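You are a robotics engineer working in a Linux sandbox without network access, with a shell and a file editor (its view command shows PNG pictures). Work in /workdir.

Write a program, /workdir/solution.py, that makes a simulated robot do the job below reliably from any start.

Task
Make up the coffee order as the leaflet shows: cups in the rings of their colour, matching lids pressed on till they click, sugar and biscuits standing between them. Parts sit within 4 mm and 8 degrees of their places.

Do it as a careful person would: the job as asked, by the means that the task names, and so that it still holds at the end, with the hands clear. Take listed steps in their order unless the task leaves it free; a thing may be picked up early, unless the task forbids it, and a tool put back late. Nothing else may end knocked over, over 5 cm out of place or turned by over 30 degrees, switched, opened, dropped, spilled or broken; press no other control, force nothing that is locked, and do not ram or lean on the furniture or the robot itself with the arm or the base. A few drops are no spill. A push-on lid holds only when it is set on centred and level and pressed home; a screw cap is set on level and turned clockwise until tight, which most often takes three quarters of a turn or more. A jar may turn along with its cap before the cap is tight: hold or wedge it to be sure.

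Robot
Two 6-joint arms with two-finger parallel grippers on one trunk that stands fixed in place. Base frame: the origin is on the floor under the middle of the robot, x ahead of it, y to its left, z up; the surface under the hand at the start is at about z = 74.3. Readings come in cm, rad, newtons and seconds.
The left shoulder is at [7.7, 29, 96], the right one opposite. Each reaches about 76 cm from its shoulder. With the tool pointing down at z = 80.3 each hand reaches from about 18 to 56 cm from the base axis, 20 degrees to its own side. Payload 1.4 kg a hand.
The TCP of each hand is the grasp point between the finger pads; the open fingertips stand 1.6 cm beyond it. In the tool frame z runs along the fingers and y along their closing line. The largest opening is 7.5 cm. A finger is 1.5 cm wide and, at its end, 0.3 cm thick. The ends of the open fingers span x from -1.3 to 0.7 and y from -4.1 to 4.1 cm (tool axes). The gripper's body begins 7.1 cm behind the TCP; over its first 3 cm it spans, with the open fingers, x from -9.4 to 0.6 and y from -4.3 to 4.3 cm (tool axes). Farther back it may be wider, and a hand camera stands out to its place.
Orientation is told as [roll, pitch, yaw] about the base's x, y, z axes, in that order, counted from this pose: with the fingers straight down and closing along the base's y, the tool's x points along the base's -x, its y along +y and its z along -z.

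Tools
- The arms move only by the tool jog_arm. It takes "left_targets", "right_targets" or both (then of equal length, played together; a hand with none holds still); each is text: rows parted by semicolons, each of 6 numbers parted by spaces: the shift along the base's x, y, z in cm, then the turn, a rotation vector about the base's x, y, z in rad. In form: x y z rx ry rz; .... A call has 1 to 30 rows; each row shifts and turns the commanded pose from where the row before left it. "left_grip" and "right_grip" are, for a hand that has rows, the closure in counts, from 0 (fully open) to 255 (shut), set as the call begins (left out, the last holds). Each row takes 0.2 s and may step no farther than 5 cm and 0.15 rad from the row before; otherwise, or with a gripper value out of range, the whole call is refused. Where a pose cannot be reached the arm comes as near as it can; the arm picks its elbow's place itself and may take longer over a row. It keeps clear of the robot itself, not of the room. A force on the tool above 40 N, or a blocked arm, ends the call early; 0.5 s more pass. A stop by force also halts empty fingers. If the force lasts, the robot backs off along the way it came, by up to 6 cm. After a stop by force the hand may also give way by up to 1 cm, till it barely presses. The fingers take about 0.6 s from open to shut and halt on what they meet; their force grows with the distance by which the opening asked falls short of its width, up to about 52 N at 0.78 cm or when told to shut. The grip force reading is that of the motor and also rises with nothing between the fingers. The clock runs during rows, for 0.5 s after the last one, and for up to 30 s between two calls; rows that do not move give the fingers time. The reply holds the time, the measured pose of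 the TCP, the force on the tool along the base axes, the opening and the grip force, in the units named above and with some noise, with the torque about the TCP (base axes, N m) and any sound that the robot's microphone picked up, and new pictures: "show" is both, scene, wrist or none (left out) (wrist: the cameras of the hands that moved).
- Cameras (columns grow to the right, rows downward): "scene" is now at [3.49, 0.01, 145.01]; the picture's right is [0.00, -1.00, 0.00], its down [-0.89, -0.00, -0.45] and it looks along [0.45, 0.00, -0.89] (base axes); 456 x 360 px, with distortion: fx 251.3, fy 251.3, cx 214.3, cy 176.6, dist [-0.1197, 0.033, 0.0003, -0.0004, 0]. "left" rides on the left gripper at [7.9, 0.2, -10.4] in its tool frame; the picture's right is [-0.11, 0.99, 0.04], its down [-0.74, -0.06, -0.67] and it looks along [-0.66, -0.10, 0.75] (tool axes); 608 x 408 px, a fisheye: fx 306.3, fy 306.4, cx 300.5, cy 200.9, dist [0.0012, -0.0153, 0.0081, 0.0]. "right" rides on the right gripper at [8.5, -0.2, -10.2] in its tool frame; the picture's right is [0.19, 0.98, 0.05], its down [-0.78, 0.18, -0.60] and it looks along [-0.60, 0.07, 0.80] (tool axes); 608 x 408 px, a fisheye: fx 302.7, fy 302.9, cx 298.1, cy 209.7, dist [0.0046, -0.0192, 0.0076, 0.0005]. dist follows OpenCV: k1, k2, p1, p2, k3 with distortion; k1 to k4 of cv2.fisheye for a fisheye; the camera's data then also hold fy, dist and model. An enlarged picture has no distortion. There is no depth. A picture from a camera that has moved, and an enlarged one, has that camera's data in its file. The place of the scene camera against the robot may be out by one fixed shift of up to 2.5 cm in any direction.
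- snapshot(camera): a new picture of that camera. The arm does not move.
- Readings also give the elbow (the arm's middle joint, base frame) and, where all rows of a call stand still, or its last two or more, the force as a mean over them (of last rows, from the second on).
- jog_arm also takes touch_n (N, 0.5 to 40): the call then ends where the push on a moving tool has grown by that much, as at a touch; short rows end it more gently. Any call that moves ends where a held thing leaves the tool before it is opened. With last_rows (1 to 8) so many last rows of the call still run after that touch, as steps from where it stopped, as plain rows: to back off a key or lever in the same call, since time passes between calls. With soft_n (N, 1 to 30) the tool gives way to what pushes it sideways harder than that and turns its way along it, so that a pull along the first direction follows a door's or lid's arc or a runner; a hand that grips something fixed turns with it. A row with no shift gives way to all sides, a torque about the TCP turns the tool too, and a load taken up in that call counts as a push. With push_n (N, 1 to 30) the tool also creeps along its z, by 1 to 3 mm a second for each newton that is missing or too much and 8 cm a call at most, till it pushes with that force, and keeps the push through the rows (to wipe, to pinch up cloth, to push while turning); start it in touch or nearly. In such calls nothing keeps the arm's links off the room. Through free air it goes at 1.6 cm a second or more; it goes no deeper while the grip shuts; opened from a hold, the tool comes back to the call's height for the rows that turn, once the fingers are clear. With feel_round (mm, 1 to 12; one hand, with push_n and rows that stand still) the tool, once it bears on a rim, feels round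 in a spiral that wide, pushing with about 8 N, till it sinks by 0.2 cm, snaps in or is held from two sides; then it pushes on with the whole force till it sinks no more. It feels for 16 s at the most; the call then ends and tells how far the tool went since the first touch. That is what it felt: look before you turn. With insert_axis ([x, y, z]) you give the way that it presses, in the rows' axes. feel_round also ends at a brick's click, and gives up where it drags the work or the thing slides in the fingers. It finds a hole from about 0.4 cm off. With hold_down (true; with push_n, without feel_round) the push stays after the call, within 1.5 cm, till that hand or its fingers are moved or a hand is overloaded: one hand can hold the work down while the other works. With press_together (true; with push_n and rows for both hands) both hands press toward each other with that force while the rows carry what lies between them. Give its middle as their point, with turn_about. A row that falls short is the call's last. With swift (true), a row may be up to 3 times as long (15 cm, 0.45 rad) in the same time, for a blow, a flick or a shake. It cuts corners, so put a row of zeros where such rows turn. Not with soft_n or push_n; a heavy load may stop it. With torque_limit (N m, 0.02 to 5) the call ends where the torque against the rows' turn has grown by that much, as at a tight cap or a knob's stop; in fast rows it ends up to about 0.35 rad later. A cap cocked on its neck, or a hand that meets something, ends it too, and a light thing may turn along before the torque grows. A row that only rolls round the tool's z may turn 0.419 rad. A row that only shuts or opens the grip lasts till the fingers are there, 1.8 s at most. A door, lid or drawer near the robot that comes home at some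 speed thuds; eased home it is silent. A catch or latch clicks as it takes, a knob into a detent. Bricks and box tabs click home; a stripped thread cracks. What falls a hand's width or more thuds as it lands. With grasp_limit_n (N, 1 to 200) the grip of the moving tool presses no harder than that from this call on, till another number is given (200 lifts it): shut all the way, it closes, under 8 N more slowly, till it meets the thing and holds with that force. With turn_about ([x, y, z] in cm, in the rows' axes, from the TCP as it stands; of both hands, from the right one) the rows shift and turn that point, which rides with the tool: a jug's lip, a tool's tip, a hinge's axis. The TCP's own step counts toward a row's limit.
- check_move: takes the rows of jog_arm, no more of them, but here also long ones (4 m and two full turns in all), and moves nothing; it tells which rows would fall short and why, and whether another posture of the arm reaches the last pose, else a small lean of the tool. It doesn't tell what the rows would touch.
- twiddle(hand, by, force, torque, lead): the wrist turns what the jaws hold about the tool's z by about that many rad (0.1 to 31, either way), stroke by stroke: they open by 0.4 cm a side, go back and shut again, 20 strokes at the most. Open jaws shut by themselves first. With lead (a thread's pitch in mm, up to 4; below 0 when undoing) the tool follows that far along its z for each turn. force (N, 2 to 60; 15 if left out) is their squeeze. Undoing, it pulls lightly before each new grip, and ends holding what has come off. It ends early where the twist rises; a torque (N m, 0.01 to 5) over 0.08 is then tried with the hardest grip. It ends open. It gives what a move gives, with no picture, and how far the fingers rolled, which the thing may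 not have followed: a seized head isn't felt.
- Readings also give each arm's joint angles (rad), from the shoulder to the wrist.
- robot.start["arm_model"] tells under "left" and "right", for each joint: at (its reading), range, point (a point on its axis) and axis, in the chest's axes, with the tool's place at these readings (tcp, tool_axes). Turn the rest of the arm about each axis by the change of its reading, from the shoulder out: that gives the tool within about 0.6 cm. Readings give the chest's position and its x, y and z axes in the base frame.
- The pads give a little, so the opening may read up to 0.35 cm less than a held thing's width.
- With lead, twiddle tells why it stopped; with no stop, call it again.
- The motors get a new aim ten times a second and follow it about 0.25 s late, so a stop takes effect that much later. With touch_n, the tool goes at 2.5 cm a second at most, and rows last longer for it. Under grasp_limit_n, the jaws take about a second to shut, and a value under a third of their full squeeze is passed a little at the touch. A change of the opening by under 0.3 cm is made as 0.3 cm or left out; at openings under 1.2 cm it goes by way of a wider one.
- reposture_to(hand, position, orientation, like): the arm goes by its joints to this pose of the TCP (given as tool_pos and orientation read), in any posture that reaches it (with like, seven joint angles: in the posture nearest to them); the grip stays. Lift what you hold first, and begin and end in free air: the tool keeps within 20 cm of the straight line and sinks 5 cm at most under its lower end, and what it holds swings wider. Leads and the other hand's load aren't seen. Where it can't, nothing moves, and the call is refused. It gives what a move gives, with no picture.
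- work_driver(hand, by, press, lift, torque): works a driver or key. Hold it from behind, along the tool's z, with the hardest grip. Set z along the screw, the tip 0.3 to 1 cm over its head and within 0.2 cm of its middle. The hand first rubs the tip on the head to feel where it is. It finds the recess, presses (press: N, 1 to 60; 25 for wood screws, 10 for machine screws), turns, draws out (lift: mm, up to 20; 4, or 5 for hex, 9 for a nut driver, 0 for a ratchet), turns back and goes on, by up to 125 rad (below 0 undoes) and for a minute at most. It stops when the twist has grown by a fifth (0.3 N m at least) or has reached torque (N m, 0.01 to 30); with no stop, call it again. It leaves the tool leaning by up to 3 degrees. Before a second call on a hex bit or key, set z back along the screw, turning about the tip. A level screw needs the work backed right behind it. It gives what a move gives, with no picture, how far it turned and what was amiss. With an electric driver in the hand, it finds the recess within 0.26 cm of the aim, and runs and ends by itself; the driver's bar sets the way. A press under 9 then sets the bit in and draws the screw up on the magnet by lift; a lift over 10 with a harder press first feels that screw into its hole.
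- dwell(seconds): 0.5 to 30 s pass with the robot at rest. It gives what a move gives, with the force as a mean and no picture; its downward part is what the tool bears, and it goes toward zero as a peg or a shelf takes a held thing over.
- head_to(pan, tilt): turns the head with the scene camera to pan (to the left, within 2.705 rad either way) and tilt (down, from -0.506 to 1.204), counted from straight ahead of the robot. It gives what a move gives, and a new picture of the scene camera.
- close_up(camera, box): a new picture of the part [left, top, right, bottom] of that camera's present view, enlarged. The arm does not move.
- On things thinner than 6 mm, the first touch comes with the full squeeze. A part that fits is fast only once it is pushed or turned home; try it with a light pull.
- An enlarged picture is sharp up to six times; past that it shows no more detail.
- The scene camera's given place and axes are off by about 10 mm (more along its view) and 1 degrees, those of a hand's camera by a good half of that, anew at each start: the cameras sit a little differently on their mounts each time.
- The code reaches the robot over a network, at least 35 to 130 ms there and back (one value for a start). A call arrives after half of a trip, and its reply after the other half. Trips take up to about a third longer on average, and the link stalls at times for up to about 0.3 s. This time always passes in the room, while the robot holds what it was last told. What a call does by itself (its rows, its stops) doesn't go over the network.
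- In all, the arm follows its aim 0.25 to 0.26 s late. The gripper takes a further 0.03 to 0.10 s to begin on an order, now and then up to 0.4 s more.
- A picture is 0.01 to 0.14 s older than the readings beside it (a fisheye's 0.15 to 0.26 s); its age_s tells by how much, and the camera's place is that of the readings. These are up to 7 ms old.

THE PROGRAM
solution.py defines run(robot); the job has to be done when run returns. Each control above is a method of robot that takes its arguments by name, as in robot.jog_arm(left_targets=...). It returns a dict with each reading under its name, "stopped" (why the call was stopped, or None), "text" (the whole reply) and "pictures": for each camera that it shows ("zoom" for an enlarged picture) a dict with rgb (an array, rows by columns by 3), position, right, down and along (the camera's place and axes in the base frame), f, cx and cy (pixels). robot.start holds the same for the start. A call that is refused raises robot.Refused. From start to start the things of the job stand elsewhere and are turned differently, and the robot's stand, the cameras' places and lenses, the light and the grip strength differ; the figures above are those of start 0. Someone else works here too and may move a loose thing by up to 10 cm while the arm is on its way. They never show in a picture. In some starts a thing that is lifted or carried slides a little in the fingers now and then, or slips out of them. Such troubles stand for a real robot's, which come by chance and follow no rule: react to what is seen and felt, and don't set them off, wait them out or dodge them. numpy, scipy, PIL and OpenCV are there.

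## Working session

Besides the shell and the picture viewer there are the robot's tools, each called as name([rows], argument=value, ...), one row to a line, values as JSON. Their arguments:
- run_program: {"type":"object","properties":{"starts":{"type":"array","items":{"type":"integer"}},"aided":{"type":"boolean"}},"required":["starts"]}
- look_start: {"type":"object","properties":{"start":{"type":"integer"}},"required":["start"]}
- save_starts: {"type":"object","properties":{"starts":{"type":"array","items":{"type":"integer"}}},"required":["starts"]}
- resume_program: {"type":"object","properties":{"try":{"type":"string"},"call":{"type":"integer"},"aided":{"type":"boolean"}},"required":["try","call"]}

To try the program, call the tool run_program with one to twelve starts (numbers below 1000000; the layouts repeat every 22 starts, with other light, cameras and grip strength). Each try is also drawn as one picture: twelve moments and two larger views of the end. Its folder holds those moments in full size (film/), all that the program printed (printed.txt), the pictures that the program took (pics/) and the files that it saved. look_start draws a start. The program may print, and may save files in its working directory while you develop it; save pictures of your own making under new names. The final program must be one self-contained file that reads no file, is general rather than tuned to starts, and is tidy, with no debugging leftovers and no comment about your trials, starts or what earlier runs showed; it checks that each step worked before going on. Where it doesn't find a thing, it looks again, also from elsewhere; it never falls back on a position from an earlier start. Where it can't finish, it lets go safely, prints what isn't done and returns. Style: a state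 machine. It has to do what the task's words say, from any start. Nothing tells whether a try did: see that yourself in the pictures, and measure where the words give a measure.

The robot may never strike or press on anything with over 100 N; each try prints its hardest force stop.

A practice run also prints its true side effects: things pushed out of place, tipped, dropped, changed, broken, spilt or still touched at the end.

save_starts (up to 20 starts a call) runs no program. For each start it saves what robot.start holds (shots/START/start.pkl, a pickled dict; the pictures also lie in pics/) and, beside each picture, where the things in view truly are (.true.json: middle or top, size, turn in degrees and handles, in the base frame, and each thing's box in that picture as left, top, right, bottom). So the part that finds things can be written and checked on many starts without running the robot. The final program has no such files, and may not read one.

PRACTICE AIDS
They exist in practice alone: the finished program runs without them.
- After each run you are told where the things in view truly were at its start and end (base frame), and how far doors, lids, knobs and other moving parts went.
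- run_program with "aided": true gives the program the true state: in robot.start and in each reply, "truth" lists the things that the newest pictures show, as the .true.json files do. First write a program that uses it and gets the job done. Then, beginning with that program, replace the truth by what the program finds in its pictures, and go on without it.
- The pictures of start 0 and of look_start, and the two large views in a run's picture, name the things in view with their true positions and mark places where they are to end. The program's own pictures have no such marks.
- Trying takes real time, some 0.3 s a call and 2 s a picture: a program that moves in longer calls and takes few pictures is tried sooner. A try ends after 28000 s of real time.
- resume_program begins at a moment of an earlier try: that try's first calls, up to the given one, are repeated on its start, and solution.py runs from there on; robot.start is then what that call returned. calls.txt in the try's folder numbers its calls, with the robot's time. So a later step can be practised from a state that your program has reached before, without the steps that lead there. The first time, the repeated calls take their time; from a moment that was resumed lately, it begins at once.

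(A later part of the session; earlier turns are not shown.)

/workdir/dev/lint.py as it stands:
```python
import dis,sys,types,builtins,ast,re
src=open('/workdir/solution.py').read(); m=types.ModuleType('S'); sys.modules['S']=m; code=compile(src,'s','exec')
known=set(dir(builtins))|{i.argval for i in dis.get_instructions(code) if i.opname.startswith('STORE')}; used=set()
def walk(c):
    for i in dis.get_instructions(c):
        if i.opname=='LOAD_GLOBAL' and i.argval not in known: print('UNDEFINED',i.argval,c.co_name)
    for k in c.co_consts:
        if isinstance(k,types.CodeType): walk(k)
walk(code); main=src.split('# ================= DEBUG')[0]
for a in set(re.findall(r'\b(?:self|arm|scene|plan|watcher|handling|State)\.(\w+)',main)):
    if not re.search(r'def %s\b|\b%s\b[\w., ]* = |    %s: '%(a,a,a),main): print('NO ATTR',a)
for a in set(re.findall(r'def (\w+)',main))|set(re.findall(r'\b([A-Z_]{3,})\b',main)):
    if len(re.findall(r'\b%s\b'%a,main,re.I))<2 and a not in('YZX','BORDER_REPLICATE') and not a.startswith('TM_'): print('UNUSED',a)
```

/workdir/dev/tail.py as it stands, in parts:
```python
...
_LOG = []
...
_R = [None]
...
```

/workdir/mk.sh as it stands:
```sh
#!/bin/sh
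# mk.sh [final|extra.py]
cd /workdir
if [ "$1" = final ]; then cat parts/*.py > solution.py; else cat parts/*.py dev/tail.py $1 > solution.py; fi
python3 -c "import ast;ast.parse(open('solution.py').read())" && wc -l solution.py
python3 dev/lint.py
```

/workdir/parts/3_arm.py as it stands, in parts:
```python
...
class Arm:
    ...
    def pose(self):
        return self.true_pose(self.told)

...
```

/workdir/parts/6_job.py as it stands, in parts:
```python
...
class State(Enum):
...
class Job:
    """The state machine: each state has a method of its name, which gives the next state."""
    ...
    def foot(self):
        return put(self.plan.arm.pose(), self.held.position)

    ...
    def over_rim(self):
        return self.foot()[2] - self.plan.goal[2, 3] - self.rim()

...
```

```bash
cd /workdir && cat parts/2_shapes.py
```

```text
# ---------------------------------------------------------------- shapes

# A tint weighs red, green and blue so that the inside of an outline scores above its outside.
ANY = (0.0, 0.0, 0.0)
DARK = (-0.5, -0.3, -0.2)
LIGHT = (0.1, 0.3, 0.6)
YELLOW = (0.0, 0.7, -0.7)
RED = (0.7, -0.7, 0.0)
BROWN = (0.7, 0.0, -0.7)

# Sizes of the set at scale 1; the scale itself is measured.
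CARRIER_HALF, CARRIER_TOP, CARRIER_FLOOR = (12.2, 9.0), 3.0, 0.4
RING_AT, RING_RADIUS, WELL_RADIUS = (7.8, 4.6), 3.5, 2.7
SLOT_AT, SLOT_HALF = 6.2, (1.625, 0.925)
HOLE_AT, HOLE_RADIUS = 2.1, 0.7
CADDY_HALF, CADDY_TOP, CADDY_FLOOR, POCKET_AT = (5.8, 2.2), 2.6, 0.6, 3.0
CUP_RADIUS, MOUTH_RADIUS, CUP_HEIGHT = 3.12, 2.89, 6.14
LID_RADIUS, LID_SHOULDER, DOME_RADIUS, LID_HEIGHT = 3.33, 0.58, 2.66, 1.59
STICK_RADIUS, STICK_LENGTH = 0.615, 7.4
BISCUIT_HALF, BISCUIT_LENGTH, BISCUIT_BANDS = (1.5, 0.8), 7.2, ((0.11, 0.42), (6.69, 7.09))

SLIM = ("stick", "biscuit")
RESTING_TILTS = {"cup": (0, 82, 180), "lid": (0, 180), "stick": (0, 90), "biscuit": (0, 90)}
OPENING = 7.5
FINGERTIP = 1.6


def circle(radius, z, count=48, centre=(0, 0)):
    angles = np.arange(count) * 2 * np.pi / count
    return np.c_[centre[0] + radius * np.cos(angles), centre[1] + radius * np.sin(angles),
                 np.full(count, z)]


def rectangle(half, z, centre=(0, 0)):
    corners = np.array([(1, 1), (-1, 1), (-1, -1), (1, -1)]) * half + centre
    return np.c_[corners, np.full(4, z)]


def revolved(profile, count=48):
    return np.vstack([circle(radius, z, count) for radius, z in profile])


def edge_samples(start, end, spacing, face_a, face_b, inside, tint):
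    """Rows of: point, direction, normals of the two faces that meet, inner point, tint."""
    count = max(1, round(norm(end - start) / spacing))
    return [(start + (end - start) * (i + 0.5) / count, unit(end - start), face_a, face_b,
             inside, tint) for i in range(count)]


class Solid:
    """A convex part of a thing. With no tint it only hides what lies behind it."""

    def __init__(self, corners, tint=None, spacing=0.4):
        self.corners = corners = np.asarray(corners, float)
        hull = ConvexHull(corners)
        self.planes = np.unique(hull.equations.round(5), axis=0)
        faces, rows = hull.equations[:, :3], []
        for a, neighbours in enumerate(hull.neighbors if tint else []):
            for across, b in enumerate(neighbours):
                if a < b and faces[a] @ faces[b] < 0.99999:
                    start, end = corners[np.delete(hull.simplices[a], across)]
                    rows += edge_samples(start, end, spacing, faces[a], faces[b],
                                         corners.mean(axis=0), tint)
        self.edges = np.reshape(rows, (-1, 6, 3))

    def crossed(self, eye, points, margin, reach=1.0):
        """Whether the line from the eye to each point meets the solid grown by the margin."""
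        room = margin - self.planes[:, :3] @ eye - self.planes[:, 3]
        rate = (points - eye) @ self.planes[:, :3].T + 1e-12
        enter = np.where(rate < 0, room / rate, 0).max(axis=1)
        leave = np.where(rate > 0, room / rate, reach).min(axis=1)
        return enter < np.minimum(leave, reach)

    def distance(self, points):
        return (points @ self.planes[:, :3].T + self.planes[:, 3]).max(axis=-1)


class Shape:
    """Solids, and marks: closed lines that run anticlockwise on a face, each with its tint."""

    def __init__(self, solids, marks=(), looseness=0.035):
        self.solids, self.marks, self.looseness = solids, list(marks), looseness
        self.corners = np.vstack([solid.corners for solid in solids])
        self.middle = (self.corners.min(axis=0) + self.corners.max(axis=0)) / 2
        rows = []
        for line, tint in marks:
            face = unit(np.cross(line[1] - line[0], line[2] - line[1]))
            for start, end in zip(line, np.roll(line, 1, axis=0)):
                rows += edge_samples(start, end, 0.4, face, np.zeros(3), line.mean(axis=0), tint)
        self.edges = np.reshape(rows, (-1, 6, 3))

    def marked(self, marks):
        return Shape(self.solids, self.marks + marks, self.looseness)

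    def outline(self, eye):
        """The edge samples that show from the eye: the silhouette and the marks."""
        def facing(edges):
            faces = np.einsum("nfk,nk->nf", edges[:, 2:4], eye - edges[:, 0]) > 0
            return edges[faces[:, 0] != faces[:, 1]]

        shown = []
        for solid in self.solids:
            edges = facing(solid.edges)
            for other in self.solids:
                if other is not solid:
                    edges = edges[~other.crossed(eye, edges[:, 0], 0.01, reach=2.0)]
            shown.append(edges)
        return np.vstack(shown + [facing(self.edges)])


def carrier_shape():
    marks = []
    for side in (1, -1):
        for end, tint in ((1, LIGHT), (-1, DARK)):
            centre = (end * RING_AT[0], side * RING_AT[1])
            marks.append((circle(RING_RADIUS, CARRIER_TOP, 48, centre), tint))
        marks.append((rectangle(SLOT_HALF, CARRIER_TOP, (0, side * SLOT_AT)), DARK))
        marks.append((circle(HOLE_RADIUS, CARRIER_TOP, 24, (0, side * HOLE_AT)), DARK))
    block = np.vstack([rectangle(CARRIER_HALF, z) for z in (0, CARRIER_TOP)])
    return Shape([Solid(block, BROWN, 1.2)], marks)


def cup_shape():
    wall = revolved([(2.28, 0), (CUP_RADIUS - 0.1, CUP_HEIGHT - 0.22)])
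    rim = revolved([(CUP_RADIUS - 0.08, CUP_HEIGHT - 0.22), (CUP_RADIUS, CUP_HEIGHT - 0.1),
                    (CUP_RADIUS, CUP_HEIGHT)])
    return Shape([Solid(wall, ANY), Solid(rim, ANY)])


def lid_shape(tint):
    skirt = revolved([(LID_RADIUS, 0), (LID_RADIUS - 0.05, LID_SHOULDER)])
    dome = revolved([(DOME_RADIUS + 0.15, LID_SHOULDER), (DOME_RADIUS - 0.12, LID_HEIGHT)])
    return Shape([Solid(skirt, tint), Solid(dome, tint)])


def stick_shape(round_up_to, looseness):
    """A sugar stick. Fingers flatten it for good, so a held one is round only at its foot."""
    profile = [(0.4, 0), (STICK_RADIUS, 0.32), (STICK_RADIUS, round_up_to - 0.32),
               (0.4, round_up_to)]
    solids = [Solid(revolved(profile, 20), YELLOW, 0.2)]
    if round_up_to < STICK_LENGTH:
        solids.append(Solid(revolved([(0.65, round_up_to - 0.4), (0.65, STICK_LENGTH)], 20)))
    return Shape(solids, looseness=looseness)


def biscuit_shape():
    (x, y), bevel, foot = BISCUIT_HALF, 0.15, BISCUIT_BANDS[0][1]
    body = [rectangle(half, z) for half in ((x, y - bevel), (x - bevel, y))
            for z in (foot, BISCUIT_LENGTH - bevel)]
    body.append(rectangle((x - bevel, y - bevel), BISCUIT_LENGTH))
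    seam = lattice((-x, x), (-y, y), (0, foot))
    bands = [np.array([(1.3, y, low), (-1.3, y, low), (-1.3, y, high), (1.3, y, high)])
             for low, high in BISCUIT_BANDS]
    return Shape([Solid(np.vstack(body), RED, 0.25), Solid(seam)],
                 [(band * (side, side, 1), LIGHT) for band in bands for side in (1, -1)])


def leaflet_shape():
    """A board that leans back, with the room under it and its brown picture of the carrier."""
    def panel(right, left, low, high):
        return np.array([(0.7 * z, y, z) for y, z in ((right, low), (right, high), (left, high),
                                                      (left, low))])

    board, picture = panel(-21.4, 21.4, 0.2, 25), panel(-19.6, -5.5, 1.4, 9.5)
    return Shape([Solid(np.vstack([board, board * (1, 1, 0)]))],
                 [(board, LIGHT), (picture, BROWN), (picture, DARK)], looseness=0.3)


# Cross-sections of a finger in tool axes: z, x from, x to, thickness.
FINGER = [(FINGERTIP, -0.57, 0.6, 0.285), (-1.0, -2.6, 0.72, 0.66), (-3.6, -5.4, 0.7, 1.7),
          (-5.6, -9.2, 0.6, 2.6)]


def finger_shape(side):
    def section(z, back, front, thickness):
        return lattice((back, front), (0, side * thickness), (z,))
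    return Shape([Solid(np.vstack([section(*a), section(*b)])) for a, b in zip(FINGER, FINGER[1:])])


def fingertips_shape():
    """The ends of the two open fingers."""
    solids = []
    for side in (1, -1):
        for i, solid in enumerate(finger_shape(side).solids):
            corners = solid.corners + (0, side * OPENING / 2, 0)
            solids.append(Solid(corners, None if i else DARK, 0.07))
    return Shape(solids)


SHAPES = {
    "carrier": carrier_shape(),
    "black cup": cup_shape(), "white cup": cup_shape(),
    "near cup": cup_shape().marked([(circle(MOUTH_RADIUS, CUP_HEIGHT - 0.03), DARK)]),
    "black lid": lid_shape(DARK), "white lid": lid_shape(ANY),
    "sugar stick": stick_shape(STICK_LENGTH, 0.2), "held stick": stick_shape(3.8, 0.05),
    "foot of a stick": stick_shape(2.0, 0.03),
    "biscuit": biscuit_shape(),
    "caddy": Shape([Solid(np.vstack([rectangle(CADDY_HALF, z) for z in (0, CADDY_TOP)]), BROWN)]),
    "leaflet": leaflet_shape(),
    "robot stand": Shape([Solid(lattice((-20, 16.9), (-43.8, 43.8), (0, 85.3)))]),
    "left finger": finger_shape(1), "right finger": finger_shape(-1),
    "palm": Shape([Solid(lattice((-9.4, 0.6), (-6.5, 6.5), (-8.5, -5.6)))]),
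    "fingertips": fingertips_shape(),
}
# A part that has fallen is known by more marks, which tell its top from its foot.
TELLING_MARKS = {
    "cup": [(circle(CUP_RADIUS, CUP_HEIGHT), LIGHT), (circle(2.3, 0)[::-1], LIGHT),
            *SHAPES["near cup"].marks],
    "lid": [(circle(2.03, LID_HEIGHT, 24), ANY), (circle(2.54, LID_HEIGHT, 24), ANY),
            (circle(3.28, LID_SHOULDER, 24), ANY), (circle(2.65, 0.5)[::-1], ANY)],
    "stick": [],
    "biscuit": [(circle(0.92, BISCUIT_HALF[1], 24, (3.0, -0.42))[:, [1, 2, 0]] * (side, side, 1),
                 YELLOW) for side in (1, -1)],
}
SHAPES.update({f"fallen {name}": shape.marked(marks) for name, shape in SHAPES.items()
               for kind, marks in TELLING_MARKS.items() if kind in name})


@dataclass(eq=False)
class Thing:
    """A shape at a pose; the origin is the middle of its foot. A fit adds how well it matched."""
    name: str
    pose: np.ndarray
    scale: float = 1.0
    match: float = 0.0
    seen: int = 0
    doubt: np.ndarray = None

    @property
    def kind(self):
        return self.name.split()[-1]

    @property
    def position(self):
        return self.pose[:3, 3]

    def world(self, points):
        return put(self.pose, np.multiply(points, self.scale))

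    def local(self, points):
        return (points - self.position) @ self.pose[:3, :3] / self.scale

    def corners(self):
        return self.world(SHAPES[self.name].corners)

    def middle(self):
        return self.world(SHAPES[self.name].middle)

    def bottom(self):
        return self.corners()[:, 2].min()

    def top(self):
        return self.corners()[:, 2].max()

    def stands(self):
        return tilt_of(self.pose) < 6 * DEG

    def moved(self, motion):
        return replace(self, pose=motion @ self.pose)

    def from_near(self):
        """The thing as a hand sees it from close by, where both edges of a cup's rim show."""
        return replace(self, name="near cup" if self.kind == "cup" else self.name)

    def centred(self, middle, rotation):
        """The thing with these axes and with its middle at this point."""
        offset = self.scale * rotation @ SHAPES[self.name].middle
        return replace(self, pose=frame(rotation, middle - offset))

    def flipped(self):
        """The thing turned end for end."""
        return self.centred(self.middle(), self.pose[:3, :3] * (-1, 1, -1))

    def distance(self, points):
        local = self.local(points)
        return self.scale * np.min([s.distance(local) for s in SHAPES[self.name].solids], axis=0)

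    def hides(self, eye, points):
        eye, points = self.local(eye), self.local(points)
        return np.any([s.crossed(eye, points, 0.12) for s in SHAPES[self.name].solids], axis=0)


# ---------------------------------------------------------------- fitting outlines

PRINT_SPACING = 0.03


def doubts(across, height, tilt=0.0, yaw=0.0):
    """The covariance of a pose that is uncertain by so many cm and degrees."""
    spread = [across, across, height, tilt * DEG, tilt * DEG, yaw * DEG]
    return np.diag(np.maximum(spread, 1e-5) ** 2)


def outline(view, thing, screens=()):
    """Points of the thing's outline that no screen hides, their pixels, normals and tints."""
    eye = view.pose[:3, 3]
    edges = SHAPES[thing.name].outline(thing.local(eye))
    edges = edges[view.shows(view.project(thing.world(edges[:, 0])))]
    for screen in screens:
        edges = edges[~screen.hides(eye, thing.world(edges[:, 0]))]
    points = thing.world(edges[:, 0])
    pixels = view.project(points)
    along = unit(view.project(thing.world(edges[:, 0] + 0.01 * edges[:, 1])) - pixels)
    inward = view.project(thing.world(0.99 * edges[:, 0] + 0.01 * edges[:, 4])) - pixels
    normals = along[:, ::-1] * (1, -1)
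    normals *= np.where((normals * inward).sum(axis=1) > 0, -1, 1)[:, None]
    return points, pixels, normals, edges[:, 5]


def edge_strength(steps, tints):
    """How well outward colour steps (points x places x rgb) suit the tint of each point."""
    tinted = -np.einsum("npk,nk->np", steps, tints)
    return np.where(tints.any(axis=1)[:, None], tinted, 0.6 * norm(steps, axis=2))


def sweep(view, thing, shifts, blur, screens=()):
    """For each shift of the thing, the share of its outline that lies within blur of an edge."""
    points, _, normals, tints = outline(view, thing, screens)
    if len(points) < 10:
        return np.zeros(len(shifts))
    stride = 1 + len(points) // 80
    points, normals, tints = points[::stride], normals[::stride], tints[::stride]
    pixels = view.project(points[:, None] + shifts)
    across, down = view.gradient(blur * view.pixels_per_cm(thing.position))
    steps = (view.sample(pixels, across) * normals[:, None, :1]
             + view.sample(pixels, down) * normals[:, None, 1:])
    return (np.tanh(edge_strength(steps, tints) / 20) * view.shows(pixels)).mean(axis=0)


def nearest_edges(view, pixels, normals, tints, window):
    """Offsets along the normals to the best edges within the window, and which are real."""
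    offsets = np.arange(-np.ceil(window) - 1.5, np.ceil(window) + 1.6, 0.5)
    colours = view.sample(pixels[:, None] + normals[:, None] * offsets[:, None])
    strength = edge_strength(colours[:, 4:] - colours[:, :-4], tints)
    before, here, after = strength[:, :-2], strength[:, 1:-1], strength[:, 2:]
    peaks = np.where((here >= before) & (here > after) & (here > 3), here, 0)
    offsets = offsets[3:-3]
    best = (np.sqrt(peaks) * np.exp(-0.5 * (offsets / window) ** 2)).argmax(axis=1)
    at = np.arange(len(pixels)), best
    bend = np.minimum(before[at] - 2 * here[at] + after[at], -1e-6)
    return offsets[best] + np.clip(0.25 * (before[at] - after[at]) / bend, -0.5, 0.5), peaks[at] > 0


def pulls(view, thing, screens, window):
    """A row for each point of the outline: how a step of the thing moves it, how far off its edge
    lies, how far that was sought and whether it is real. The unit is what counts as a hit."""
    points, pixels, normals, tints = outline(view, thing, screens)
    if not len(points):
        return np.zeros((0, 9))
    per_cm = view.pixels_per_cm(thing.position)
    close = np.hypot(0.9, SHAPES[thing.name].looseness * per_cm)
    reach = np.full(len(points), max(window * per_cm, 2 * close))
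    offsets, real = nearest_edges(view, pixels, normals, tints, reach[0])
    slopes = (view.project(points[:, None] + 0.01 * np.eye(3)) - pixels[:, None]) / 0.01
    pull = np.einsum("nak,nk->na", slopes, normals)
    return np.c_[np.c_[pull, np.cross(points - thing.position, pull), offsets, reach] / close, real]


def fit(views, thing, doubt, screens=(), window=0.4):
    """The thing moved onto the edges of one or more views, as far as the doubt about it allows."""
    prior, firmness = thing.pose, inv(doubt)
    for share in (1, 0.7, 0.5, 0.35, 0.25, 0.2):
        rows = np.vstack([pulls(view, thing, screens, share * window) for view in np.ravel(views)])
        if len(rows) < 12:
            return replace(thing, match=0.0, seen=0)
        jacobian, (offsets, reach, real) = rows[:, :6], rows[:, 6:].T
        step, back = np.zeros(6), gap(prior, thing.pose)
        for spread in (reach, reach / 2, reach / 4, reach / 5):
            weights = real / (1 + ((offsets - jacobian @ step) / spread) ** 2)
            doubt = inv(jacobian.T @ (jacobian * weights[:, None]) + firmness)
            step = doubt @ (jacobian.T @ (weights * offsets) + firmness @ back)
        hits = real * (abs(offsets - jacobian @ step) < 1)
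        thing = replace(thing, pose=nudged(thing.pose, step), match=hits.mean(), seen=hits.sum(),
                        doubt=doubt)
    return thing


def worth(found):
    return found.match * np.sqrt(found.seen)


def best_match(fits):
    return max(fits, key=lambda found: found.match)


def peaks_of(scores, spots, apart):
    """The best score with its spot, and the best one that lies apart from that."""
    first = scores.argmax()
    second = np.where(norm(spots - spots[first], axis=1) < apart, -1, scores).argmax()
    return [(scores[i], spots[i]) for i in (first, second)]


def seek(views, thing, radius, doubt, screens=(), axes=np.eye(3), depths=(0,), angles=(0,)):
    """The best fit within the radius along two axes, at depths along and angles about the third."""
    spacing = max(0.12, radius / 16)
    span = np.arange(-radius, radius + spacing / 2, spacing)
    shifts = lattice(span, span, depths) @ axes.T
    starts = []
    for angle in angles:
        turned = replace(thing, pose=nudged(thing.pose, np.r_[0, 0, 0, angle * axes[:, 2]]))
        scores = sum(sweep(view, turned, shifts, 0.7 * spacing, screens)
                     for view in np.ravel(views))
        starts += [(score, shifted(turned.pose, shift))
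                   for score, shift in peaks_of(scores, shifts, 3 * spacing)]
    starts.sort(key=lambda start: -start[0])
    fits = [fit(views, replace(thing, pose=pose), doubt, screens) for _, pose in starts[:3]]
    return max(fits, key=worth)


def scan(view, thing, spots, turns, screens, count):
    """The best fits of the thing at the spots, in one of the turns, with their clearness."""
    spots = spots[view.shows(view.project(spots))]
    if not len(spots):
        return []
    tiles = (spots[:, :2] // 14) @ (1, 100)
    scores = np.zeros((len(turns), len(spots)))
    for (i, rotation), tile in itertools.product(enumerate(turns), np.unique(tiles)):
        near = spots[tiles == tile]
        sample = replace(thing, pose=frame(rotation, near.mean(axis=0)))
        scores[i, tiles == tile] = sweep(view, sample, near - sample.position, 0.35)
    found = []
    for _ in range(count):
        i, best = np.unravel_index(scores.argmax(), scores.shape)
        scores[:, norm(spots - spots[best], axis=1) < 3] = -1
        candidate = seek(view, replace(thing, pose=frame(turns[i], spots[best])), 0.8,
                         doubts(1, 0.05, 0, 15 * (len(turns) > 1)), screens)
        if candidate.seen > 12:
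            found.append((clearness(view, candidate, screens), candidate))
    return found


def fit_loosely(views, thing, doubt, screens):
    """A fit in views of which each may be out by a few mm."""
    thing = fit(views, thing, doubt, screens, window=0.6)
    for _ in range(2):
        each = [seek(view, thing, 0.36, doubts(0.2, 0.2), screens, view.pose[:3, :3])
                for view in views]
        agreed = [view.shifted(thing.position - seen.position) for view, seen in zip(views, each)]
        thing = fit(agreed, thing, doubt, screens, window=0.25)
    return thing


def attitudes(kind, tilts):
    """The axes of a part of this kind at these tilts, turned every way in steps of 15 degrees."""
    for tilt in np.multiply(tilts, DEG):
        count = 24 if kind == "biscuit" else max(1, round(24 * np.sin(tilt)))
        twists = (0, np.pi / 2) if kind == "biscuit" else (0,)
        for yaw, twist in itertools.product(np.arange(count) * 2 * np.pi / count, twists):
            yield Rotation.from_euler("ZYZ", (yaw, tilt, twist)).as_matrix()


def likeliest(views, choices, count):
    """Of things that each come with the spots where their middle may be, the best placed ones."""
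    starts = []
    for thing, spots in choices:
        if len(spots):
            scores = sum(sweep(view, thing, spots - thing.middle(), 0.2) for view in views)
            starts += [(score, thing.centred(spot, thing.pose[:3, :3]))
                       for score, spot in peaks_of(scores, spots, 0.8)]
    return [thing for _, thing in sorted(starts, key=lambda start: -start[0])[:count]]


def resting_fits(views, part, place, things):
    """Fits of the part within 3 cm of the place, at rest on the table or on top of a thing."""
    span = np.arange(-3, 3.1, 0.3)
    levels = [things[0].bottom()] + [thing.top() for thing in things if thing.distance(place) < 4]
    samples = [part.centred(place, axes) for axes in attitudes(part.kind, RESTING_TILTS[part.kind])]
    samples = [sample.moved(frame(position=(level - sample.bottom()) * UP))
               for sample in samples for level in np.unique(np.round(levels, 1))]
    choices = [(sample, sample.middle() + lattice(span, span, (0,))) for sample in samples]
    return [fit_loosely(views, start, doubts(0.5, 0.01, 0, 10), things)
            for start in likeliest(views, choices, 8)]


def leaning_fits(views, part, place, things, resting):
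    """Fits of the part within 3 cm of the place, leaning on one of the things in any way. The
    best of these and of the resting fits are also tried end for end."""
    table, span = things[0].bottom(), np.arange(-3, 3.1, 0.5)
    spots = (*place[:2], table) + lattice(span, span, np.arange(1, 12, 0.5))
    room = np.min([thing.distance(spots) for thing in things], axis=0)
    spots = spots[(room > -0.5) & (room < 4)]
    tilts = range(0, {"lid": 181, "stick": 91}.get(part.kind, 136), 15)
    samples = [part.centred(place, axes) for axes in attitudes(part.kind, tilts)]
    choices = [(sample, spots[spots[:, 2] - place[2] > table - sample.bottom() - 0.5])
               for sample in samples]
    fits = [fit_loosely(views, start, doubts(0.5, 0.5, 10, 10), things)
            for start in likeliest(views, choices, 14)]
    for found in sorted(fits, key=worth)[-3:] + sorted(resting, key=worth)[-1:]:
        near = found.middle() + 0.4 * lattice(span, span, span)
        fits += [fit_loosely(views, start, doubts(0.5, 0.5, 10, 10), things)
                 for start in likeliest(views, [(found.flipped(), near)], 2)]
    return [found for found in fits if found.bottom() > table - 0.5
            and min(thing.distance(found.corners()).min() for thing in things) < 0.6]


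def locate(views, part, place, things):
    """The part as it has come to rest near the place, after a fall."""
    def belief(found):
        sunk = -min(thing.distance(found.corners()).min() for thing in things)
        return worth(found) * (1.12 if found in resting else 1) * (1 - 0.15 * np.clip(sunk, 0, 1))

    def roundness_of_foot(stick):
        foot = replace(stick, name="held stick")
        return fit_loosely(views, foot, doubts(0.1, 0.01, 0, 1), things).match

    fallen = replace(part, name=f"fallen {part.name}")
    resting = resting_fits(views, fallen, place, things)
    best = max(resting + leaning_fits(views, fallen, place, things, resting), key=belief)
    if part.kind in SLIM and abs(best.pose[2, 2]) > 0.5:
        best = max(best, best.flipped(), key=lambda either: either.pose[2, 2])
    elif part.kind == "stick":
        best = max(best, best.flipped(), key=roundness_of_foot)
    return replace(best, name=part.name)


def clearness(view, thing, screens=()):
    """How sharply the outline stands out, from 0 to 1; each third of it has to show."""
    points, pixels, normals, tints = outline(view, thing, screens)
    inside, outside = view.sample(np.array([pixels - 1.5 * normals, pixels + 1.5 * normals]))
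    strength = np.tanh(edge_strength((outside - inside)[:, None], tints)[:, 0] / 15)
    thirds = [max(part.mean(), 0) for part in np.array_split(strength[points[:, 2].argsort()], 3)]
    share = len(points) / len(SHAPES[thing.name].outline(thing.local(view.pose[:3, 3])))
    return thing.match * np.sqrt(min(thirds) * np.mean(thirds) * share)


def looks_right(view, thing, screens=()):
    """Whether a cup or lid is as dark as its name says, and its top as plain as it should be."""
    points, pixels, normals, _ = outline(view, thing, screens)
    steps = normals * view.pixels_per_cm(thing.position)
    inside, outside = view.sample(np.array([pixels - 0.3 * steps, pixels + 1.2 * steps])).mean(2)
    shade = np.median(inside[points[:, 2] <= np.quantile(points[:, 2], 0.25)]) / np.median(outside)
    top, black = (CUP_HEIGHT - 0.5, 0.3) if thing.kind == "cup" else (LID_HEIGHT, 0.6)
    disc = thing.world(revolved([(0.6, top), (1.2, top), (1.8, top)], 12))
    for screen in screens:
        disc = disc[~screen.hides(view.pose[:3, 3], disc)]
    if len(disc) < 6 or (shade < black) != ("black" in thing.name):
        return False
    return np.ptp(np.quantile(view.sample(view.project(disc)[None]).mean(2), (0.1, 0.9))) < 50


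def print_of(view, stick, screens):
    """The side of the stick that faces the camera, unrolled, as steps of brightness along it."""
    eye, heights = view.pose[:3, 3], np.arange(0.8, 3.3, PRINT_SPACING)
    angles = bearing(stick.local(eye)) + np.arange(-60, 61, 4) * DEG
    z, angle, radius = lattice(heights, angles, (STICK_RADIUS,)).T
    points = stick.world(np.c_[radius * np.cos(angle), radius * np.sin(angle), z])
    red = view.sample(view.project(points)[None])[0, :, 0]
    red[np.any([screen.hides(eye, points) for screen in screens], axis=0)] = np.nan
    return np.nan_to_num(np.gradient(np.log(red + 20).reshape(len(heights), -1), axis=0))


def print_lag(before, after):
    """By how much the print has moved up the stick between two sets of unrolled pictures."""
    below, above = round(0.18 / PRINT_SPACING), round(0.45 / PRINT_SPACING)
    scores = sum(cv2.matchTemplate(new, old[below:-above, 3:-3], cv2.TM_CCORR).max(axis=1)
                 for old, new in zip(before, after))
    return (scores.argmax() - below) * PRINT_SPACING


def shade_and_warmth(rgb):
    rgb = rgb.astype(np.float32) + 12
    warmth = (rgb[..., 0] - rgb[..., 2]) / (rgb[..., 0] + rgb[..., 2])
    return np.dstack([np.sqrt(rgb.mean(axis=2) / 255), 1.2 * warmth])


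def carrier_pattern(yaw, scale, cell):
    """How the empty carrier looks from above, with rows along x and columns along y."""
    span = np.arange(-16, 16.01, cell) / scale
    u, v = np.meshgrid(span, span, indexing="ij")
    x, y = u * np.cos(yaw) + v * np.sin(yaw), abs(v * np.cos(yaw) - u * np.sin(yaw))
    from_ring = np.hypot(abs(x) - RING_AT[0], y - RING_AT[1])
    rgb = np.full(x.shape + (3,), 150)
    rgb[(abs(x) < CARRIER_HALF[0]) & (y < CARRIER_HALF[1])] = (200, 165, 105)
    rgb[(from_ring < RING_RADIUS) & (x > 0)] = 245
    rgb[(from_ring < RING_RADIUS) & (x < 0)] = 60
    rgb[from_ring < WELL_RADIUS] = (70, 50, 25)
    rgb[np.hypot(x, y - HOLE_AT) < HOLE_RADIUS] = (20, 12, 5)
    rgb[(abs(x) < SLOT_HALF[0]) & (abs(y - SLOT_AT) < SLOT_HALF[1])] = (20, 12, 5)
    return shade_and_warmth(rgb)


def find_carrier(view, guess, radius, yaws, screens=()):
    """The carrier within the radius of the guess, turned from it by about one of the yaws."""
    cell = 0.4
    top, eye = guess.world(CARRIER_TOP * UP), view.pose[:3, 3]
    span = np.arange(-radius - 16, radius + 16.01, cell)
    pixels = view.project(top + lattice(span, span, (0,)).reshape(len(span), -1, 3))
    plan = shade_and_warmth(view.sample(pixels))
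    plan[~view.shows(pixels)] = plan.mean(axis=(0, 1))
    starts = []
    for yaw, zoom in itertools.product(yaw_of(guess.pose) + yaws, (0.88, 0.94, 1, 1.06, 1.13)):
        pattern = carrier_pattern(yaw, zoom * guess.scale, cell)
        scores = cv2.matchTemplate(plan, pattern, cv2.TM_CCOEFF_NORMED)
        _, score, _, (column, row) = cv2.minMaxLoc(scores)
        middle = eye + (top + (row * cell - radius, column * cell - radius, 0) - eye) / zoom
        starts.append((score, upright(middle - guess.scale * CARRIER_TOP * UP, yaw)))
    starts.sort(key=lambda start: -start[0])
    fits = []
    for _, pose in starts[:4]:
        rough = fit(view, replace(guess, pose=pose), doubts(2, 2, 4, 4), screens, window=0.9)
        fits.append(fit(view, rough, doubts(2, 2, 4, 4), screens))
    return max(fits, key=lambda found: found.seen)
```

```bash
cd /workdir && cat dev/lg.py dev/sm.py dev/t93.py dev/t50.py dev/t90.py dev/ed.py
```

```text
from dbg import *
import re
NM={'black piccolo cup':'black cup','white piccolo cup':'white cup','black piccolo lid':'black lid','white piccolo lid':'white lid','wrapped biscuit':'biscuit','sugar stick':'sugar stick','sugar caddy':'caddy','cup carrier':'carrier'}
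def TH(d): return S.Thing(**d)
def f1(a,n=1): return '['+' '.join('%.*f'%(n,x) for x in a)+']'
class Log:
    def __init__(s,run):
        d=glob.glob('/workdir/runs/%03d_start%s'%tuple(int(x) for x in run.split(':')))[0]; s.dir=d
        s.L,s.V,s.start=pickle.load(open(d+'/log.pkl','rb'))
        s.items=[]
        for i,e in enumerate(s.L):
            if e[0]=='state' and e[2]=='approach': s.items.append(i)
        s.items.append(len(s.L))
    def view(s,e):
        p=s.V[e[1]][1]
        if isinstance(p['rgb'],bytes): p=dict(p,rgb=cv2.imdecode(np.frombuffer(p['rgb'],np.uint8),1))
        v=S.View(p); v.pose=e[2]; return v
    def arm(s,e):
        class F: pass
        R=F(); R.start=s.start; a=S.Arm(S.Link(R),e[3]['arm']); a.errors,a.mount,a.told_mount,_=e[5][a.name=='right']; return a
    def item(s,k): return s.L[s.items[k]:s.items[k+1]] if k>=0 else s.L[:s.items[0]]
    def pic(s,e,crop=1.3,size=330):
        v=s.view(e); res=[TH(t) for c,t in e[5]] if isinstance(e[5],list) else [TH(e[5])]
        return draw(v,res,[TH(t) for t in e[4]],crop=crop if len(res)==1 and res[0].name!='carrier' else None,size=size,txt='v%d %s %.2f'%(e[1],res[0].name,res[0].match) if res else '')
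    def pics(s,ids,cols=4,**k): mont([s.pic(e,**k) for e in s.L if e[0] in('fit','seek','find_carrier') and e[1] in ids],'/workdir/v/a.png',cols)
    def head(s,k):
        e=s.item(k)[0]; p=e[3]; g,r=p['grasp'],p['release']
        hd=lambda t:np.degrees(S.bearing(t[:3,1])-np.pi/2)
        return '#%d call %d %s %s merit %.1f lean %.0f at %s hd %.0f -> %s hd %.0f'%(k,e[1],p['part']['name'],p['arm'],p['merit'],np.degrees(np.arccos(-g[2,2])),f1(g[:2,3]),hd(g),f1(r[:2,3]),hd(r))
    def show(s,k,states=None,calls=True):
        I=s.item(k); a=s.arm(I[0]); h=a.name; print(s.head(k)); on=True; nm=I[0][3]['part']['name']; z0=I[0][4]['pose'][2,3]
        for e in I:
            if e[0]=='state':
                on=states is None and e[2] not in('survey','choose') or states is not None and e[2] in states
                if on: print('--',e[2])
            elif e[0]=='call' and h+'_tool_pos' in e[4]:
                r=e[4]; a.link.readings=r; a.told=a.read_pose(); k_=e[3]
                if not(on and calls): continue
                rows=np.array([[float(x) for x in q.split()] for q in k_.get(h+'_targets','0 0 0 0 0 0').split(';')]); P=a.pose()[:3,3]
                T=[t for t in r.get('truth',[]) if NM.get(t['name'])==nm]; t=min(T,key=lambda t:S.norm(P[:2]-t['centre'][:2])) if T else None
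                ex={x:y for x,y in r.items() if not re.match('left_|right_|chest|head |t$|text|truth|.* joints allow|stops so|stopped in',x) and y is not None}
                print(e[1],f1(rows.sum(0)[:3],2),{x.replace(h+'_',''):y for x,y in k_.items() if 'targets' not in x} or '','->',f1(P-[0,0,z0],2),'F',f1(r[h+'_ft_force'],0),'w%.2f g%.0f'%(r[h+'_gripper_width'],r[h+'_grip_force']),'T'+f1(t['centre'])+str(t.get('tilt','')) if t else '',ex or '')
            elif e[0] in('fit','seek','find_carrier') and on:
                f=TH(e[5]); g=S.gap(f.pose,e[3]['pose'])
                print('     v%d %s m%.2f n%d d%s r%s at %s'%(e[1],f.name,f.match,f.seen,f1(g[:3],2),f1(np.degrees(g[3:])),f1(f.position-[0,0,z0],2)))
    def truth(s,I,j,name,p):
        T=next((e[4]['truth'] for e in I[j::-1] if e[0]=='call' and any(NM.get(t['name'])==name for t in e[4].get('truth',[]))),[])
        T=[t for t in T if NM.get(t['name'])==name]
        return min(T,key=lambda t:S.norm(p-t['centre'])) if T else None
    def summary(s,all=True):
        for k in range(len(s.items)-1):
            I=s.item(k); st=''.join({'approach':'a','grasp':'g','carry':'c','measure':'m','check':'C','put_back':'P','aim':'A','thread':'T','insert':'I','release':'R','back_off':'B','trace':'t','hand_over':'H','DROP':'!','search':'s','comb':'o'}.get(e[2],'' if e[2] in('survey','choose','finish','review') else '('+e[2]+')') for e in I if e[0]=='state')
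            ev=[(e[1],e[4].get('heard') or e[4].get('stopped')[15:60]) for e in I if e[0]=='call' and (e[4].get('stopped') or e[4].get('heard') not in(None,'snap'))]
            if '!' in st: ev=[x for x in ev if x[1]!='thud']
            loc=''
            for j,e in enumerate(I):
                if e[0]=='locate':
                    f=TH(e[5]); t=s.truth(I,j,f.name,f.middle())
                    loc+=' <m%.2f t%.0f %s T%s%s>'%(f.match,np.degrees(S.tilt_of(f.pose)),f1(f.middle(),0),t and f1(t['centre'],0),t and t.get('tilt',''))
            if all or loc or ev or st not in('agcmAIRC','agcmATIRC','agcmAAIRC','agcmAATIRC'):
                p=I[0][3]; print('#%d c%d %s %s m%.1f t%.0f l%.0f>%.0f'%(k,I[0][1],p['part']['name'],p['arm'][0],p['merit'],np.degrees(S.tilt_of(p['part']['pose'])),np.degrees(np.arccos(-p['grasp'][2,2])),np.degrees(np.arccos(-p['release'][2,2]))),st,ev or '',loc)
    def locpics(s,k,size=300):
        ims=[]
        for e in s.item(k):
            if e[0]=='locate':
                ims+=[draw(s.view((0,n,p)),[TH(e[5])],[TH(t) for t in e[4]],size=size,txt='v%d'%n) for n,p in e[1][-3:]]
        return ims
from lg import *
for d in sorted(glob.glob('/workdir/runs/%03d_start*'%int(sys.argv[1]))):
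    r=d.split('/')[-1].replace('_start',':')
    if len(sys.argv)>2 and r.split(':')[1] not in sys.argv[2:]: continue
    print('==',r); Log(r).summary(False)
from lg import *
for d in sorted(glob.glob('/workdir/runs/0*/log.pkl')):
    r,s=re.match(r'.*/(\d+)_start(\d+)/',d).groups()
    if int(r) not in map(int,sys.argv[1:]): continue
    g=Log('%s:%s'%(r,s))
    for k in range(len(g.items)-1):
        I=g.item(k)
        if 'stick' not in I[0][3]['part']['name']: continue
        h=I[0][3]['arm']; on=False; W=[]
        for e in I:
            if e[0]=='call' and h+'_gripper_width' in e[4]:
                if 'grasp_limit_n' in e[3]: on=True; w0=last
                elif h+'_grip' in e[3]: on=False
                last=e[4][h+'_gripper_width']
                if on: W.append((last,e[4][h+'_grip_force']))
        if W:
            W=np.array(W); print(r,s,h[0],'sc%.2f'%I[0][4]['scale'],w0,W[[0,1,2,4,len(W)//2,-1] if len(W)>4 else [0],0],'F',W[[0,-1],1],sum(e[0]=='state' and e[2]=='thread' for e in I))
import glob,pickle,sys,re
for d in sorted(glob.glob('/workdir/runs/*_start*')):
    n=int(d.split('/')[-1][:3])
    if len(sys.argv)>1 and n<int(sys.argv[1]): continue
    try: L=pickle.load(open(d+'/log.pkl','rb'))[0]
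    except Exception as x: continue
    try:
        C=[e for e in L if e[0]=='call']
        ev=[(e[1],e[4]['t'],(e[4].get('stopped') or '')[11:62],e[4].get('heard')) for e in C if e[4].get('stopped') or e[4].get('heard') not in (None,'snap')]
        ng=sum('grasp_limit_n' in e[3] for e in C)
        print(d.split('/')[-1],ng,ev[:3] or '',end=' | ' if not ev else '\n')
    except Exception as x: pass
import sys,glob,json,cv2,numpy as np,os
sys.path[:0]=['/workdir']
from mont import mont
d=sys.argv[1]; lo,hi=int(sys.argv[2]),int(sys.argv[3]); step=int(sys.argv[4]) if len(sys.argv)>4 else 1
fs=sorted(glob.glob(d+'/pics/*zoom.png'),key=lambda f:int(os.path.basename(f).split('_')[0]))
ims=[]
for f in fs:
    n=int(os.path.basename(f).split('_')[0])
    if lo<=n<=hi:
        I=cv2.imread(f); h,w=I.shape[:2]; s=min(h,w); I=I[(h-s)//2:(h+s)//2,(w-s)//2:(w+s)//2]
        I=cv2.resize(I,(150,150),interpolation=cv2.INTER_AREA); cv2.putText(I,str(n),(2,12),0,.4,(0,255,255),1); ims.append(I)
print(len(ims), fs[-1])
mont(ims[::step],'/workdir/v/a.png',10)
def sub(f,a,b,n=1):
    f='/workdir/parts/'+[x for x in __import__('os').listdir('/workdir/parts') if x.startswith(str(f))][0]
    s=open(f).read(); assert s.count(a)>=1,('missing',a); assert n==0 or s.count(a)==n,('count',s.count(a),a); open(f,'w').write(s.replace(a,b))
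def span(f,a,b,new):
    f='/workdir/parts/'+[x for x in __import__('os').listdir('/workdir/parts') if x.startswith(str(f))][0]
    s=open(f).read(); i=s.index(a); j=s.index(b,i+1) if b else len(s); open(f,'w').write(s[:i]+new+s[j:])
```

```bash
cd /workdir && cat > dev/x7.py <<'EOF'

# ---- practice only: sticks alone
_os = Job.open_seats
def _open(s):
    for n in ("black cup", "white cup", "biscuit"): s.attempts[n] = 99
    return _os(s)
Job.open_seats = _open
EOF
cat > dev/x8.py <<'EOF'

_sah = Job.see_at_hole
def _see_at_hole(s, carrier):
    r = _sah(s, carrier)
    _LOG.append(("hole", _R[0].n, s.over_rim(), r[1].copy(), r[0].match, s.plan.arm.pose(), s.foot() - s.plan.goal[:3, 3], s.visits[State.THREAD], s.watcher_offset is not None))
    return r
Job.see_at_hole = _see_at_hole
EOF
cat dev/x8.py >> dev/tail.py; rm dev/x8.py; ./mk.sh dev/x7.py
```

```text
2253 solution.py
NO ATTR mean
UNUSED INTER_LINEAR
UNUSED MORPH_CLOSE
UNUSED ZYZ
UNUSED MORPH_OPEN
```

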